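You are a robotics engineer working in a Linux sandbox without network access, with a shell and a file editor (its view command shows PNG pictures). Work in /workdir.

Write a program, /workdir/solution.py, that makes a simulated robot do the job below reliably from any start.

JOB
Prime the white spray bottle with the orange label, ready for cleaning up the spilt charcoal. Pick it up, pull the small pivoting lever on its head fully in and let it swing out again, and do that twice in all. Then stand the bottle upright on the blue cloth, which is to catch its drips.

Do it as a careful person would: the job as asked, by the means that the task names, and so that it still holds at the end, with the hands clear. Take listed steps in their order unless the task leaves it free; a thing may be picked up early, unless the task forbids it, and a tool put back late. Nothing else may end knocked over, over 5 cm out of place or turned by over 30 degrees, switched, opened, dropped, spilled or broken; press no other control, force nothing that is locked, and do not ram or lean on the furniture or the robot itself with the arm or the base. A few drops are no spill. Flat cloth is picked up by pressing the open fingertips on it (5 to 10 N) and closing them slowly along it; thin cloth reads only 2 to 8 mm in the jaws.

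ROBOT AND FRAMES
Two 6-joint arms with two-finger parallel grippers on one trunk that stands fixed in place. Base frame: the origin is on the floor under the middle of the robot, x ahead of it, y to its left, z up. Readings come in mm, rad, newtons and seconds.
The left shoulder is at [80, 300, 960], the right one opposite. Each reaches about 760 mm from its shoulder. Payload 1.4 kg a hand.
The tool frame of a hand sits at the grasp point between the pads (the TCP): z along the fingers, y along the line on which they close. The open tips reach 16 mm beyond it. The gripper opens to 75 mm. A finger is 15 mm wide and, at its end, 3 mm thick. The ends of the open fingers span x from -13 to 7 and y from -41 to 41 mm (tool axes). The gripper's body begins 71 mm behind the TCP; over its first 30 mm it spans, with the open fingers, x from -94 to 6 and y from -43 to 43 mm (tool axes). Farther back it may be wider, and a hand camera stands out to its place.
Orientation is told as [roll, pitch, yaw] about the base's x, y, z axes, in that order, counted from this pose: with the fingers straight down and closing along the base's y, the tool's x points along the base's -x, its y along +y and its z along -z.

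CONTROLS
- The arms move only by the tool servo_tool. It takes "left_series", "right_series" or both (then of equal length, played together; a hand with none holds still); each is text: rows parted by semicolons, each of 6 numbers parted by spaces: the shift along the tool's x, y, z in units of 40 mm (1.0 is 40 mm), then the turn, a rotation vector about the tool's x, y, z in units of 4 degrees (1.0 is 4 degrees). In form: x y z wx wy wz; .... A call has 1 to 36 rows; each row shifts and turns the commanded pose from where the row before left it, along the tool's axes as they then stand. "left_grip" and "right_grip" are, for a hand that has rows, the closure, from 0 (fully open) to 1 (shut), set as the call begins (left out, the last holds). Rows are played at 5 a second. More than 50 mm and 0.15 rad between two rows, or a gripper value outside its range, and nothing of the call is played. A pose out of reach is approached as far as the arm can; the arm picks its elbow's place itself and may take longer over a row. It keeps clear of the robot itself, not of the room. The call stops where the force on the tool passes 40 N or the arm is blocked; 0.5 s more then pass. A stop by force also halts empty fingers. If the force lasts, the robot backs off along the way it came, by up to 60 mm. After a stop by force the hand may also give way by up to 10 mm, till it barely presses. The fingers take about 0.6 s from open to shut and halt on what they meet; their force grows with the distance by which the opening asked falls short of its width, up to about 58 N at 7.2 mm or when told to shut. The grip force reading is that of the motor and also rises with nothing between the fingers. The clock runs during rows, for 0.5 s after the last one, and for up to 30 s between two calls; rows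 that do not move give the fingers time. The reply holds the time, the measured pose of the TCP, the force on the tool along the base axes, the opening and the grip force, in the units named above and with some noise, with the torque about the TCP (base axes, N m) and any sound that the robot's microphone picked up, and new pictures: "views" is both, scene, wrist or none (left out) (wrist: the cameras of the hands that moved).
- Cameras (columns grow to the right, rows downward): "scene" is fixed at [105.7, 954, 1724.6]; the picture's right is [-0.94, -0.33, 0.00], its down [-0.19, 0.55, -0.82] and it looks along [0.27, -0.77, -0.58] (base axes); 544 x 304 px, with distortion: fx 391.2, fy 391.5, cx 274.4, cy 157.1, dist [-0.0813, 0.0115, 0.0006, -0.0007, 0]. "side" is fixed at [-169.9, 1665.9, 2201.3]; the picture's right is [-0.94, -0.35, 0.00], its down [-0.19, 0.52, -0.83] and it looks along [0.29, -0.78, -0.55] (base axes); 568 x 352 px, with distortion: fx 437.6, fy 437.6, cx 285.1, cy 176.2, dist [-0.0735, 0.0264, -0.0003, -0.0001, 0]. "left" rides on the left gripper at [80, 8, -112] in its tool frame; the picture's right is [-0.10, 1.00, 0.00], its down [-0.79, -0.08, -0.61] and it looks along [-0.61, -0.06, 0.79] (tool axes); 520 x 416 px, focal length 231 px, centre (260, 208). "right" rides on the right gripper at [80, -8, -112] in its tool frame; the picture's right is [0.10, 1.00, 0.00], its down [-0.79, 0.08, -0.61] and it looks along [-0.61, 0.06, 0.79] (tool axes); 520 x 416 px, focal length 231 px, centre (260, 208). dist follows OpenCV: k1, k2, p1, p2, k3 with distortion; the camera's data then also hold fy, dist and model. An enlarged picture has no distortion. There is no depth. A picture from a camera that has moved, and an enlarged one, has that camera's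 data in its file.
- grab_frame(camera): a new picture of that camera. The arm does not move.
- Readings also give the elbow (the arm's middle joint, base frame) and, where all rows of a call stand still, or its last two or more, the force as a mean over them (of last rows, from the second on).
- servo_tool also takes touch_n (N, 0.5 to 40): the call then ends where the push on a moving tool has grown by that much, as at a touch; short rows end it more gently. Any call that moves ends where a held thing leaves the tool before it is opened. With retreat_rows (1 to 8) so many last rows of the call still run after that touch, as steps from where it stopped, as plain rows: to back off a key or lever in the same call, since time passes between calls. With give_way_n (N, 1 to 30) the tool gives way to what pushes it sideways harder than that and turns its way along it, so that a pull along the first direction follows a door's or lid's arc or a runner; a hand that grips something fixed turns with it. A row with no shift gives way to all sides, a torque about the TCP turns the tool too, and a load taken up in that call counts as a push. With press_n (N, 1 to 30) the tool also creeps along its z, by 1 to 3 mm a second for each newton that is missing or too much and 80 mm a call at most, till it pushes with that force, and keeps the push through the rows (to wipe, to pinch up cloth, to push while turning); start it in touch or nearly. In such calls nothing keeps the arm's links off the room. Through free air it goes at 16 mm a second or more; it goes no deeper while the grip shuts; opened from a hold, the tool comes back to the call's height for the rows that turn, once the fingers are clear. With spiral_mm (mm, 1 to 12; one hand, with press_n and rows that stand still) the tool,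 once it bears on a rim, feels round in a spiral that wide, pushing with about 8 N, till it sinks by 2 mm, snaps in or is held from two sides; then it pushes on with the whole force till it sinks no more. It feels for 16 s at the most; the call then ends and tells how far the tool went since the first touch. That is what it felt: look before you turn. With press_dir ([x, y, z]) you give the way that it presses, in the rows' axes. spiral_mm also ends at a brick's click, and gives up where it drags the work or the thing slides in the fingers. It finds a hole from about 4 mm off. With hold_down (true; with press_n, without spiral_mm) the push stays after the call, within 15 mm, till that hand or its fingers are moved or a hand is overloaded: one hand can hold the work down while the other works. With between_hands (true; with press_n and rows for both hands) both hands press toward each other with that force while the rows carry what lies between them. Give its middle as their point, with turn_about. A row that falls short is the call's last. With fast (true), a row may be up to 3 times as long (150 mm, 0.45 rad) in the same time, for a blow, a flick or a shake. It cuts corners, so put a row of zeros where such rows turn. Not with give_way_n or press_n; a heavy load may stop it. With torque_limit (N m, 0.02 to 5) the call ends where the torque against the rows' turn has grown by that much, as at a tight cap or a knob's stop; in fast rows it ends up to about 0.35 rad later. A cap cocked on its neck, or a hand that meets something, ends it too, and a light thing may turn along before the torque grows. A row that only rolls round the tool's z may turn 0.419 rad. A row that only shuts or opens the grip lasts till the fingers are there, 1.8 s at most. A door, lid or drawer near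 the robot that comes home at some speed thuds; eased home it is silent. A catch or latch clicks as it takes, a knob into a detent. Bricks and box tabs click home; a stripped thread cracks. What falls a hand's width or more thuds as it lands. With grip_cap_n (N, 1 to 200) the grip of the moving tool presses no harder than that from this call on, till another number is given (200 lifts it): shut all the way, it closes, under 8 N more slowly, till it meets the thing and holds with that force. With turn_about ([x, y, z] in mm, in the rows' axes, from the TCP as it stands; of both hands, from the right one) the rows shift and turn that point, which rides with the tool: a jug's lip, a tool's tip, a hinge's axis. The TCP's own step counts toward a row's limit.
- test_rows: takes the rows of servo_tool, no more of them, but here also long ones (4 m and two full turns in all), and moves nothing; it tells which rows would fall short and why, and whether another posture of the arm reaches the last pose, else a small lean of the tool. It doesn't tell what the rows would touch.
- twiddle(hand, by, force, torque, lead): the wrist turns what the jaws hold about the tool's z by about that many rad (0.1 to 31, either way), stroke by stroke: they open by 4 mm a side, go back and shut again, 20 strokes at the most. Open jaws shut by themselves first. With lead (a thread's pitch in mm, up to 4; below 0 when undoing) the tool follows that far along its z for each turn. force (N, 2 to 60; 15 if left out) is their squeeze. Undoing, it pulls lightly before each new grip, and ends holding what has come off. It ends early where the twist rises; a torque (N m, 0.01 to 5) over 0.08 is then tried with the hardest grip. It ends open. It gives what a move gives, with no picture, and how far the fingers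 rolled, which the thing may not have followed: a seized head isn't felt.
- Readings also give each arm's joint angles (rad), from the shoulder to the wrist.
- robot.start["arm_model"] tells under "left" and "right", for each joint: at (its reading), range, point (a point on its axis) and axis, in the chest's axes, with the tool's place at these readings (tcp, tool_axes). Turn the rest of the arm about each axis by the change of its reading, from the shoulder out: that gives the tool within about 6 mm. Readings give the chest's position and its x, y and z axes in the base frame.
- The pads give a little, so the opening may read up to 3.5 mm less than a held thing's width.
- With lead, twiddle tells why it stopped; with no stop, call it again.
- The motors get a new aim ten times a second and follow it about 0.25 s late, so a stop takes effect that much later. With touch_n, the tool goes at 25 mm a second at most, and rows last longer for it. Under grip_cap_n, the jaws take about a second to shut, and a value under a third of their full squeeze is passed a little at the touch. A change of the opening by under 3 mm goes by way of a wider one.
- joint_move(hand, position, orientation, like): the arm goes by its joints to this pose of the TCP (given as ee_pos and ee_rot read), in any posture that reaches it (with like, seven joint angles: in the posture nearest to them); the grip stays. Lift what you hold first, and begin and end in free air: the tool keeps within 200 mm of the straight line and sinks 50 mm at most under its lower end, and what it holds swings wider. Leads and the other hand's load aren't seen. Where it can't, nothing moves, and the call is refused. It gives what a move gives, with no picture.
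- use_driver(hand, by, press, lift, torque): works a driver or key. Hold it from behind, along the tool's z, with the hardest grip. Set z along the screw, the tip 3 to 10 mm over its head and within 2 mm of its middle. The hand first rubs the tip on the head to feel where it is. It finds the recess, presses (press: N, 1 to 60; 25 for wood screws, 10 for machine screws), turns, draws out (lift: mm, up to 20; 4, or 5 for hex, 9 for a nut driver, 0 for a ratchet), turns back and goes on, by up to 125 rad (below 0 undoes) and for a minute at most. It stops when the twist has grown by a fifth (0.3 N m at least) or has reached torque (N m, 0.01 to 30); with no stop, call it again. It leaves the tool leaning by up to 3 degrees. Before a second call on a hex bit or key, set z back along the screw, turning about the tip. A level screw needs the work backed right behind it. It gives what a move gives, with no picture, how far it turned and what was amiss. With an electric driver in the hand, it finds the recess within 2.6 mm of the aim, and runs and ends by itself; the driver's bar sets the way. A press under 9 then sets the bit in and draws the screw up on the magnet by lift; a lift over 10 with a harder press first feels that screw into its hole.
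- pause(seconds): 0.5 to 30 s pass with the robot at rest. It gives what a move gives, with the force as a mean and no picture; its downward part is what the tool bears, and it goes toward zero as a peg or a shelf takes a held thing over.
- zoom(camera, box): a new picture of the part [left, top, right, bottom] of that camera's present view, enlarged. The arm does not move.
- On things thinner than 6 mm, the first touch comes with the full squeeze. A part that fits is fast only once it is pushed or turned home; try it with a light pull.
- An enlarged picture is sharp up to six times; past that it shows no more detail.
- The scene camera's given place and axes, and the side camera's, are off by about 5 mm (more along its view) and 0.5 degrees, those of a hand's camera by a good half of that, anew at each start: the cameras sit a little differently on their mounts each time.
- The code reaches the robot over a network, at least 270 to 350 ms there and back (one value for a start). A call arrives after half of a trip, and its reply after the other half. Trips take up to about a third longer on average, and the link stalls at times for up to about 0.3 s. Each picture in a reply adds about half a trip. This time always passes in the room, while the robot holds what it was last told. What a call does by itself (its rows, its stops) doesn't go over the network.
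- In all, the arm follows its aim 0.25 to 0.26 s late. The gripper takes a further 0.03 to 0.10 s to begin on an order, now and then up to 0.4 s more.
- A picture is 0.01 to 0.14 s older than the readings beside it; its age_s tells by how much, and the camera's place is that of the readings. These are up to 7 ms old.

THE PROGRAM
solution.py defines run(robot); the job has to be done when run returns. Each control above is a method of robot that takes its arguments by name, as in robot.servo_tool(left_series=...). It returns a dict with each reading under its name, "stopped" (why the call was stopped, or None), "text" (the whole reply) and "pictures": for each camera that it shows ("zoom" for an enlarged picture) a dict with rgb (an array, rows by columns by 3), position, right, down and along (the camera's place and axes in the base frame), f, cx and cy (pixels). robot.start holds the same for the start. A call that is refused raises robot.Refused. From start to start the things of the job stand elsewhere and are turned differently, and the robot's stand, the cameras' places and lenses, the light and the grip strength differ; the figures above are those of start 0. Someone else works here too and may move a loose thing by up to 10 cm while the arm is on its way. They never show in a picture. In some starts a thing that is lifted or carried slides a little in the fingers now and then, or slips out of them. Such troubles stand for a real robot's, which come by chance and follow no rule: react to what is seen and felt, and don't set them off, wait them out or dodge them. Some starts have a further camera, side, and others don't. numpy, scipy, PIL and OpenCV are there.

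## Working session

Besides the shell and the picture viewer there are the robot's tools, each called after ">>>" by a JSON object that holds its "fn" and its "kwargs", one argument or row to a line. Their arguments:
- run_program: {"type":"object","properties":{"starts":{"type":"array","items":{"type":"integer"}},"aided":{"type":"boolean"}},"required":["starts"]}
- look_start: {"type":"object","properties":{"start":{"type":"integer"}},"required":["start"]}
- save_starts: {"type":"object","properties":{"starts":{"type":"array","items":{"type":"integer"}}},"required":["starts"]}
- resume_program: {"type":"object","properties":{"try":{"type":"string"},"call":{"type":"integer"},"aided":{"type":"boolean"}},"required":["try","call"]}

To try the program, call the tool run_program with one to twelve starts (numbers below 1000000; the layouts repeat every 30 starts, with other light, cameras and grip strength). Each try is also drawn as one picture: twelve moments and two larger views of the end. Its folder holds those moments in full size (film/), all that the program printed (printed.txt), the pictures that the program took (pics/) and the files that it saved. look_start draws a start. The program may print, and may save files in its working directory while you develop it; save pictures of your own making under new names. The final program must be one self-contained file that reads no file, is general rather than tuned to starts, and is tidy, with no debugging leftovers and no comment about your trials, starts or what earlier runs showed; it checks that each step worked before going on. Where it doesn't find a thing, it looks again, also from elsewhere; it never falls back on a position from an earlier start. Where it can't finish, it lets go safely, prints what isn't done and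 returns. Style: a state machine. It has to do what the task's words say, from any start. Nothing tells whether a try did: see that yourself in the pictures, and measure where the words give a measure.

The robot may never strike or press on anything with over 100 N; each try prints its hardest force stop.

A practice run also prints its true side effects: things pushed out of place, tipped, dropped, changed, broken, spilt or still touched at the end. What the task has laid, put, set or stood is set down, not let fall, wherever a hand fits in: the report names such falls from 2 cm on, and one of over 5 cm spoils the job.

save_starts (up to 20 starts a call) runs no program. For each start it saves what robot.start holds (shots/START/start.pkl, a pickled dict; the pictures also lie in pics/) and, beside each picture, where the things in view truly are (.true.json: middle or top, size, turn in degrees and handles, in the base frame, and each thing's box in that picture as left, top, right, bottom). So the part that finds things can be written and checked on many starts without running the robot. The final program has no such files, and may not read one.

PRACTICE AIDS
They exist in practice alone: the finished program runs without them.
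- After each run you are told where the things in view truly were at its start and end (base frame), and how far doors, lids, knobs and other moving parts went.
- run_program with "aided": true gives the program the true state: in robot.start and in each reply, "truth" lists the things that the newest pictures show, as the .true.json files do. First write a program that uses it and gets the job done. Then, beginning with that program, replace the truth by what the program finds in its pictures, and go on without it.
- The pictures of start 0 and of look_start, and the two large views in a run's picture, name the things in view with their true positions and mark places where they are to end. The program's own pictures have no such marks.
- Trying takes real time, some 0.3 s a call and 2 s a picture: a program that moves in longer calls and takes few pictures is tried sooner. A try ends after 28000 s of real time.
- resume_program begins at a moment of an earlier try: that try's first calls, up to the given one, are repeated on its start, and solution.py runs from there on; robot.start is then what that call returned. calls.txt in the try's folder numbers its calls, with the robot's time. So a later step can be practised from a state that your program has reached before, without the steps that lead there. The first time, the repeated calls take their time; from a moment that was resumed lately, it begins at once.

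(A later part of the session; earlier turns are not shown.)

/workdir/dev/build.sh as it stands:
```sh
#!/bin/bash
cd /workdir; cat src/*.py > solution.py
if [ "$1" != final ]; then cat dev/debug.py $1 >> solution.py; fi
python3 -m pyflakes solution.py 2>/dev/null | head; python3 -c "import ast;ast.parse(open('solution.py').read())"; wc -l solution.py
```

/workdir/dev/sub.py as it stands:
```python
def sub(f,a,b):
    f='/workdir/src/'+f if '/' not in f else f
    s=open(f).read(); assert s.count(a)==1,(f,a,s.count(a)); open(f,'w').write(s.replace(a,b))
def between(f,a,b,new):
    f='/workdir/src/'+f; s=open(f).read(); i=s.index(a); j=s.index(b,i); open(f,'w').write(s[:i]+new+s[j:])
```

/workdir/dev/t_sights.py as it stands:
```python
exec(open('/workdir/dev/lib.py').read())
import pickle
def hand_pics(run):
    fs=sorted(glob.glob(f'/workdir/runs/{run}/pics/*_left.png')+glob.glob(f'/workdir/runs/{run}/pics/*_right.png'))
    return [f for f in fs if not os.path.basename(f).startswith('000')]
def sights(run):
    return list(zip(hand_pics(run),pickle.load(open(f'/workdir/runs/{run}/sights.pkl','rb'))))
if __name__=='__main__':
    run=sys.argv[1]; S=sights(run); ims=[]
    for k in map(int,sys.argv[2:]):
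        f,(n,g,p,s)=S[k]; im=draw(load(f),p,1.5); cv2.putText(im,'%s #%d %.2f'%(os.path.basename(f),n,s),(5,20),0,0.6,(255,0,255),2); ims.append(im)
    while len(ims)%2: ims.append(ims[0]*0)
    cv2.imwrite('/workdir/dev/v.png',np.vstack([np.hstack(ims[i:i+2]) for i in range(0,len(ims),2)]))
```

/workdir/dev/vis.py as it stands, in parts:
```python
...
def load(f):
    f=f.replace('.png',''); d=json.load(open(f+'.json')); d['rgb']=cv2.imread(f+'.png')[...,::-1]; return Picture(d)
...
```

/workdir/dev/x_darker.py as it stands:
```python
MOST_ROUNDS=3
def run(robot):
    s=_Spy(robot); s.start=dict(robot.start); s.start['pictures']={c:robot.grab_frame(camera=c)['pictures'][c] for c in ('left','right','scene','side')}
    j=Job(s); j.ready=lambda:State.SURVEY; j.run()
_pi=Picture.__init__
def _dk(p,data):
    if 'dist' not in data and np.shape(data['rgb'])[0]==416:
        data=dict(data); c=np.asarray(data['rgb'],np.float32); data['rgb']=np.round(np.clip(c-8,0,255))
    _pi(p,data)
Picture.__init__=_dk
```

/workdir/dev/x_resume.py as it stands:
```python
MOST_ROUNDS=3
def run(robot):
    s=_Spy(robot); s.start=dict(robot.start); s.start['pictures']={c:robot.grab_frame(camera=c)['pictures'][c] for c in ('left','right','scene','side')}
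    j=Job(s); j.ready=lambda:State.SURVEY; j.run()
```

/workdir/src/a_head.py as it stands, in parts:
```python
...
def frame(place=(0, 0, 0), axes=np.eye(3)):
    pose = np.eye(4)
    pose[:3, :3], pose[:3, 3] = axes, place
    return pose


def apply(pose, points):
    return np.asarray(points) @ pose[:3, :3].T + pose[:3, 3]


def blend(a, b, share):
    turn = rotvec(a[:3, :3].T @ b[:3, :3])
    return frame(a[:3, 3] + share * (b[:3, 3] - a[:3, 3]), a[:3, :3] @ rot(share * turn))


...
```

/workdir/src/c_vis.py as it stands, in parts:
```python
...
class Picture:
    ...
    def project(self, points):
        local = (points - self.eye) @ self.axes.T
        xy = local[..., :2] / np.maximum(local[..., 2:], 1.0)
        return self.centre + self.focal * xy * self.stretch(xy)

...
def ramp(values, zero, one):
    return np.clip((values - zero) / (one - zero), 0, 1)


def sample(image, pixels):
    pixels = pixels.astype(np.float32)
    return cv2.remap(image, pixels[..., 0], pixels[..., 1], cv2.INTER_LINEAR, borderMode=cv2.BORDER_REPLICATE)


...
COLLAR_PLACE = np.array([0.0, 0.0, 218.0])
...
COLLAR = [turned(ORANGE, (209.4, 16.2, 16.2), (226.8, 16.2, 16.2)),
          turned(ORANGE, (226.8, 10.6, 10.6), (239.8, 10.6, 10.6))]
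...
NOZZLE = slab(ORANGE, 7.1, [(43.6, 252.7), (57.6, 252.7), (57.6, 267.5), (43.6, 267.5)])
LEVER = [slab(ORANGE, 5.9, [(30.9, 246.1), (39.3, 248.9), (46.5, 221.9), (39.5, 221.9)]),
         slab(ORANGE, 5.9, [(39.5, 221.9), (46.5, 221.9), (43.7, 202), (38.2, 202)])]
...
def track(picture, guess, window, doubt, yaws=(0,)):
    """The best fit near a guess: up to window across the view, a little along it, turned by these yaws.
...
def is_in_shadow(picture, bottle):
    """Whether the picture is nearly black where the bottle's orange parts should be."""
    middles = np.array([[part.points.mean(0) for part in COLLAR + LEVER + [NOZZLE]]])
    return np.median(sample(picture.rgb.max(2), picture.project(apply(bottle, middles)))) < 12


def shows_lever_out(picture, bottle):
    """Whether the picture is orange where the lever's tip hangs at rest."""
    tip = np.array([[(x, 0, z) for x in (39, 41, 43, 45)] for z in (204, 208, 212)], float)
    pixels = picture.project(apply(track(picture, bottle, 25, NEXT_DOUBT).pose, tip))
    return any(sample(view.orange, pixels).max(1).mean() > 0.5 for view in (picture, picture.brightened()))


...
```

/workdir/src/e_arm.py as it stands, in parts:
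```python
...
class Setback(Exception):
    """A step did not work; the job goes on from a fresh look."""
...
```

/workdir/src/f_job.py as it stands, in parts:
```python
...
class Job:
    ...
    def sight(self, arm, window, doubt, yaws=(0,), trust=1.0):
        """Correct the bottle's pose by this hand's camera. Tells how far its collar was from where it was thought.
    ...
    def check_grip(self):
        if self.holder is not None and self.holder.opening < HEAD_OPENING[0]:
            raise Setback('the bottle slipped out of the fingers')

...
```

>>> {"fn": "resume_program", "kwargs": {
  "try": "036_start1037",
  "call": 18,
  "aided": true
}}

```text
start 1037: the program ran to its end; ended at 188 s after 107 calls; force stops 0; side effects: none; picture: runs/041_start1037/film.png
truly, at the start (base frame, mm): spray bottle middle [524.0, -162.0, 1045.0], turned 22.0 degrees; spray bottle trigger middle [490.0, -176.0, 1135.0], turned to -0.0 degrees (shut 0.0, open 20.0); face cloth middle [572.0, 128.0, 913.0], its own corners [[441.0, 249.0, 913.0], [449.0, 6.0, 914.0], [695.0, 13.0, 913.0], [687.0, 255.0, 914.0]], 100% lying open; pill box's Monday lid middle [422.0, 496.0, 784.0], turned to -0.0 degrees (shut 0.0, open 125.0); pill box's Tuesday lid middle [448.0, 495.0, 784.0], turned to -0.0 degrees (shut 0.0, open 125.0); pill box's Wednesday lid middle [474.0, 493.0, 784.0], turned to -0.0 degrees (shut 0.0, open 125.0); pill box's Thursday lid middle [500.0, 491.0, 784.0], turned to -0.0 degrees (shut 0.0, open 125.0); pill box middle [500.0, 492.0, 771.0], turned -4.0 degrees; pill box's Friday lid middle [526.0, 489.0, 784.0], turned to -0.0 degrees (shut 0.0, open 125.0); pill box's Saturday lid middle [552.0, 487.0, 784.0], turned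 to -0.0 degrees (shut 0.0, open 125.0); pill box's Sunday lid middle [578.0, 486.0, 784.0], turned to -0.0 degrees (shut 0.0, open 125.0); top sink unit drawer middle [626.0, 52.0, 779.0], slid to 0.0 (shut 0.0, open 475.0)
truly, at the end (base frame, mm): spray bottle middle [552.0, -56.0, 1045.0], turned 68.0 degrees; spray bottle trigger middle [538.0, -90.0, 1135.0], turned to -0.0 degrees (shut 0.0, open 20.0); face cloth middle [572.0, 128.0, 913.0], its own corners [[441.0, 249.0, 913.0], [449.0, 6.0, 914.0], [695.0, 13.0, 913.0], [687.0, 255.0, 914.0]], 100% lying open; pill box's Monday lid middle [422.0, 496.0, 784.0], turned to -0.0 degrees (shut 0.0, open 125.0); pill box's Tuesday lid middle [448.0, 495.0, 784.0], turned to -0.0 degrees (shut 0.0, open 125.0); pill box's Wednesday lid middle [474.0, 493.0, 784.0], turned to -0.0 degrees (shut 0.0, open 125.0); pill box's Thursday lid middle [500.0, 491.0, 784.0], turned to -0.0 degrees (shut 0.0, open 125.0); pill box's Friday lid middle [526.0, 489.0, 784.0], turned to -0.0 degrees (shut 0.0, open 125.0); pill box middle [500.0, 492.0, 771.0], turned -4.0 degrees
truly, parts that move: spray bottle trigger turns from 0 (shut) to 20 (open) degrees: -0 at the start, -0 to 20 on the way, -0 at the end; pill box's Monday lid turns from 0 (shut) to 125 (open) degrees: -0 at the start, -0 to -0 on the way, -0 at the end; pill box's Tuesday lid turns from 0 (shut) to 125 (open) degrees: -0 at the start, -0 to -0 on the way, -0 at the end; pill box's Wednesday lid turns from 0 (shut) to 125 (open) degrees: -0 at the start, -0 to -0 on the way, -0 at the end; pill box's Thursday lid turns from 0 (shut) to 125 (open) degrees: -0 at the start, -0 to -0 on the way, -0 at the end; pill box's Friday lid turns from 0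 (shut) to 125 (open) degrees: -0 at the start, -0 to -0 on the way, -0 at the end; pill box's Saturday lid turns from 0 (shut) to 125 (open) degrees: -0 at the start, -0 to -0 on the way, -0 at the end; pill box's Sunday lid turns from 0 (shut) to 125 (open) degrees: -0 at the start, -0 to -0 on the way, -0 at the end
DELIVER: the right camera does not show the bottle where it was
LIFT: the right camera does not show the bottle where it was
LIFT: stopped in row 14 (right hand): the held thing left the tool; the commanded pose is now the measured one
Not done: the bottle was not stood on the cloth.
```

```bash
cd /workdir && python3 dev/summ2.py 041; grep -E "^[A-Z]|sight" runs/041_start1037/log.txt | cut -c1-44 | tr '\n' ';' | sed 's/  */ /g;s/sight //g;s/moved //g'
```

```text
041_start1037 su pi li pu de <the right camera does not show the bottle where it was> REC MOVED[5, 3, -73] su pi li <the right camera does not show the bottle where it was> REC MOVED[7, 1, -43] su pi li <row 14 (right hand): slip> REC su
     sup [0.07 0.14] turn 4 lead 11.6 F 14 trig ['20.0@73', '20.0@73'] grips 23.5(1 -1 250) 49.0(18 -2 201) 49.8(18 -2 201) 24.0(2 -1 253) 23.9(2 -1 251)
SURVEY bottle None cloth None;PICK bottle [527 -157 918 yaw -158 tilt -0.1; #5 0.71 -7 1 -0 / 2.3; #7 0.66 -4 -3 -1 / 2.1; #9 0.50 11 3 -0 / 0.8; #11 0.50 6 1 0 / 0.9; #13 0.14 -9 25 -1 / 1.0; #15 0.07 -9 22 -2 / 0.2;LIFT bottle [534 -157 917 yaw -155 tilt -1.2; #18 0.33 -1 1 -7 / 2.9;PUMP bottle [552 -52 996 yaw -111 tilt -1.7 ; #20 0.55 -17 4 15 / 4.0; #22 0.51 1 1 0 / 0.3; #24 0.50 1 -2 -2 / 2.6; #26 0.51 -2 -2 0 / 1.2; #28 0.49 1 1 -1 / 0.8; #30 0.46 -3 -2 -3 / 0.7; #32 0.42 -1 2 -9 / 2.2; #34 0.41 -1 1 -7 / 1.7; #36 0.41 -1 1 -3 / 1.2; #38 0.41 -3 -1 -3 / 0.7; #41 0.41 -1 1 -2 / 0.9; #44 0.42 -2 1 -3 / 0.8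;DELIVER bottle [539 -64 1002 yaw -111 tilt -; #47 0.31 4 27 0 / 3.4;RECOVER bottle [553 -50 996 yaw -111 tilt -1;SURVEY bottle [558 -49 921 yaw -110 tilt -1.;PICK bottle [553 -55 907 yaw -112 tilt -0.2 ; #57 0.64 -6 5 12 / 2.1; #59 0.72 -1 1 -3 / 0.3; #61 0.52 2 -1 0 / 0.1; #63 0.59 1 -2 -0 / 2.2; #65 0.48 1 -3 1 / 0.6; #67 0.37 3 11 4 / 2.2; #69 0.53 -2 -6 -2 / 1.0; #71 0.54 -1 1 -1 / 2.1; #73 0.46 1 -1 -1 / 0.2;LIFT bottle [552 -47 916 yaw -111 tilt -0.8 ; #76 0.29 -0 6 -2 / 2.0;RECOVER bottle [551 -55 963 yaw -110 tilt -0;SURVEY bottle [561 -52 918 yaw -110 tilt -1.;PICK bottle [558 -58 906 yaw -112 tilt -0.2 ; #86 0.67 -6 5 12 / 1.9; #88 0.76 -1 2 -3 / 1.2; #90 0.54 2 -0 -0 / 0.3; #92 0.56 1 -2 -1 / 1.5; #94 0.53 2 -1 2 / 1.5; #96 0.55 -1 2 -0 / 0.9; #98 0.44 1 -1 -2 / 0.2;LIFT bottle [557 -50 916 yaw -111 tilt -0.9 ;RECOVER bottle [557 -50 916 yaw -111 tilt -0;SURVEY bottle [557 -50 916 yaw -111 tilt -0.;
```

```bash
cd /workdir && python3 - <<'E'
exec(open('dev/sub.py').read())
between('c_vis.py','def is_in_shadow(','def shows_lever_out(','''def is_in_shadow(picture, bottle):
    """Whether the picture is nearly black where one of the bottle's orange parts should be."""
    middles = np.array([[part.points.mean(0) for part in COLLAR + LEVER + [NOZZLE]]])
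    return sample(picture.rgb.max(2), picture.project(apply(bottle, middles))).min() < 7


''')
between('f_job.py','    def sight(','    def check_grip(','''    def sight(self, arm, window, doubt, yaws=(0,), trust=1.0):
        """Correct the bottle's pose by this hand's camera. Tells how far its collar was from where it was thought.

        A hand that is already at the bottle has seen it before. There a poor fit counts only in part, and in deep
        shadow the hand goes by what it saw last; the fingers' opening will tell whether that was right.
        """
        picture, near = self.rig.picture(arm.name), arm in self.near_bottle
        seen = track(picture, self.bottle, window, doubt, yaws)
        shift = norm(apply(seen.pose, COLLAR_PLACE) - apply(self.bottle, COLLAR_PLACE))
        if seen.support < 0.3 or shift > 1.25 * window:
            if near and is_in_shadow(picture, self.bottle):
                return 0.0
            raise Setback(f'the {arm.name} camera does not show the bottle where it was')
        weight = ramp(seen.support, 0.3, 0.6) if near else 1.0
        self.bottle = blend(self.bottle, seen.pose, trust * weight)
        return weight * shift

''')
E
sed -i 's/MOST_ROUNDS=3/MOST_ROUNDS=6/' dev/x_darker.py dev/x_resume.py; dev/build.sh dev/x_darker.py
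cat > /tmp/ts.py <<'E'
exec(open('/workdir/dev/t_sights.py').read().split("if __name__")[0])
rng=np.random.default_rng(0); n=k=m=0
for run in sorted(os.path.basename(os.path.dirname(f)) for f in glob.glob('/workdir/runs/03[0237]*/sights.pkl')):
    for f,(_,g,p,s) in sights(run):
        a=load(f); n+=1; k+=is_in_shadow(a,p); m+=is_in_shadow(a,frame(a.axes[0]*rng.uniform(-80,80))@p)
print(n,'normal pictures: shadow at the bottle',k,'beside it',m)
E
python3 /tmp/ts.py
```

```text
1320 solution.py
421 normal pictures: shadow at the bottle 0 beside it 2
```

>>> {"fn": "resume_program", "kwargs": {
  "try": "036_start1037",
  "call": 18,
  "aided": true
}}

```text
start 1037: the program ran to its end; ended at 107 s after 49 calls; force stops 0; side effects: none; picture: runs/042_start1037/film.png
truly, at the start (base frame, mm): spray bottle middle [524.0, -162.0, 1045.0], turned 22.0 degrees; spray bottle trigger middle [490.0, -176.0, 1135.0], turned to -0.0 degrees (shut 0.0, open 20.0); face cloth middle [572.0, 128.0, 913.0], its own corners [[441.0, 249.0, 913.0], [449.0, 6.0, 914.0], [695.0, 13.0, 913.0], [687.0, 255.0, 914.0]], 100% lying open; pill box's Monday lid middle [422.0, 496.0, 784.0], turned to -0.0 degrees (shut 0.0, open 125.0); pill box's Tuesday lid middle [448.0, 495.0, 784.0], turned to -0.0 degrees (shut 0.0, open 125.0); pill box's Wednesday lid middle [474.0, 493.0, 784.0], turned to -0.0 degrees (shut 0.0, open 125.0); pill box's Thursday lid middle [500.0, 491.0, 784.0], turned to -0.0 degrees (shut 0.0, open 125.0); pill box middle [500.0, 492.0, 771.0], turned -4.0 degrees; pill box's Friday lid middle [526.0, 489.0, 784.0], turned to -0.0 degrees (shut 0.0, open 125.0); pill box's Saturday lid middle [552.0, 487.0, 784.0], turned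 to -0.0 degrees (shut 0.0, open 125.0); pill box's Sunday lid middle [578.0, 486.0, 784.0], turned to -0.0 degrees (shut 0.0, open 125.0); top sink unit drawer middle [626.0, 52.0, 779.0], slid to 0.0 (shut 0.0, open 475.0)
truly, at the end (base frame, mm): spray bottle middle [561.0, 120.0, 1048.0], turned 39.0 degrees; spray bottle trigger middle [529.0, 96.0, 1138.0], turned to -0.0 degrees (shut 0.0, open 20.0); face cloth middle [572.0, 128.0, 913.0], its own corners [[441.0, 249.0, 913.0], [449.0, 6.0, 914.0], [695.0, 13.0, 913.0], [687.0, 255.0, 914.0]], 100% lying open; pill box's Monday lid middle [422.0, 496.0, 784.0], turned to -0.0 degrees (shut 0.0, open 125.0); pill box's Tuesday lid middle [448.0, 495.0, 784.0], turned to -0.0 degrees (shut 0.0, open 125.0); pill box's Wednesday lid middle [474.0, 493.0, 784.0], turned to -0.0 degrees (shut 0.0, open 125.0); pill box's Thursday lid middle [500.0, 491.0, 784.0], turned to -0.0 degrees (shut 0.0, open 125.0); pill box's Friday lid middle [526.0, 489.0, 784.0], turned to -0.0 degrees (shut 0.0, open 125.0); pill box middle [500.0, 492.0, 771.0], turned -4.0 degrees
truly, parts that move: spray bottle trigger turns from 0 (shut) to 20 (open) degrees: -0 at the start, -0 to 20 on the way, -0 at the end; pill box's Monday lid turns from 0 (shut) to 125 (open) degrees: -0 at the start, -0 to -0 on the way, -0 at the end; pill box's Tuesday lid turns from 0 (shut) to 125 (open) degrees: -0 at the start, -0 to -0 on the way, -0 at the end; pill box's Wednesday lid turns from 0 (shut) to 125 (open) degrees: -0 at the start, -0 to -0 on the way, -0 at the end; pill box's Thursday lid turns from 0 (shut) to 125 (open) degrees: -0 at the start, -0 to -0 on the way, -0 at the end; pill box's Friday lid turns from 0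 (shut) to 125 (open) degrees: -0 at the start, -0 to -0 on the way, -0 at the end; pill box's Saturday lid turns from 0 (shut) to 125 (open) degrees: -0 at the start, -0 to -0 on the way, -0 at the end; pill box's Sunday lid turns from 0 (shut) to 125 (open) degrees: -0 at the start, -0 to -0 on the way, -0 at the end
Done: the bottle is primed and stands on the cloth.
```

```bash
cd /workdir && python3 dev/summ2.py 042; dev/build.sh final; awk 'length>120{print FILENAME":"FNR": "length}' src/*.py; cp solution.py keep/solution_final_v2.py; rm -rf keep/src_v2; cp -r src keep/src_v2
```

```text
042_start1037 su pi li pu de su
     sup [0.09 0.15] turn 5 lead 11.4 F 21 trig ['20.0@77', '20.0@76'] grips 23.8(4 0 250) 52.9(16 -2 206) 52.9(16 -2 206)
1256 solution.py
```

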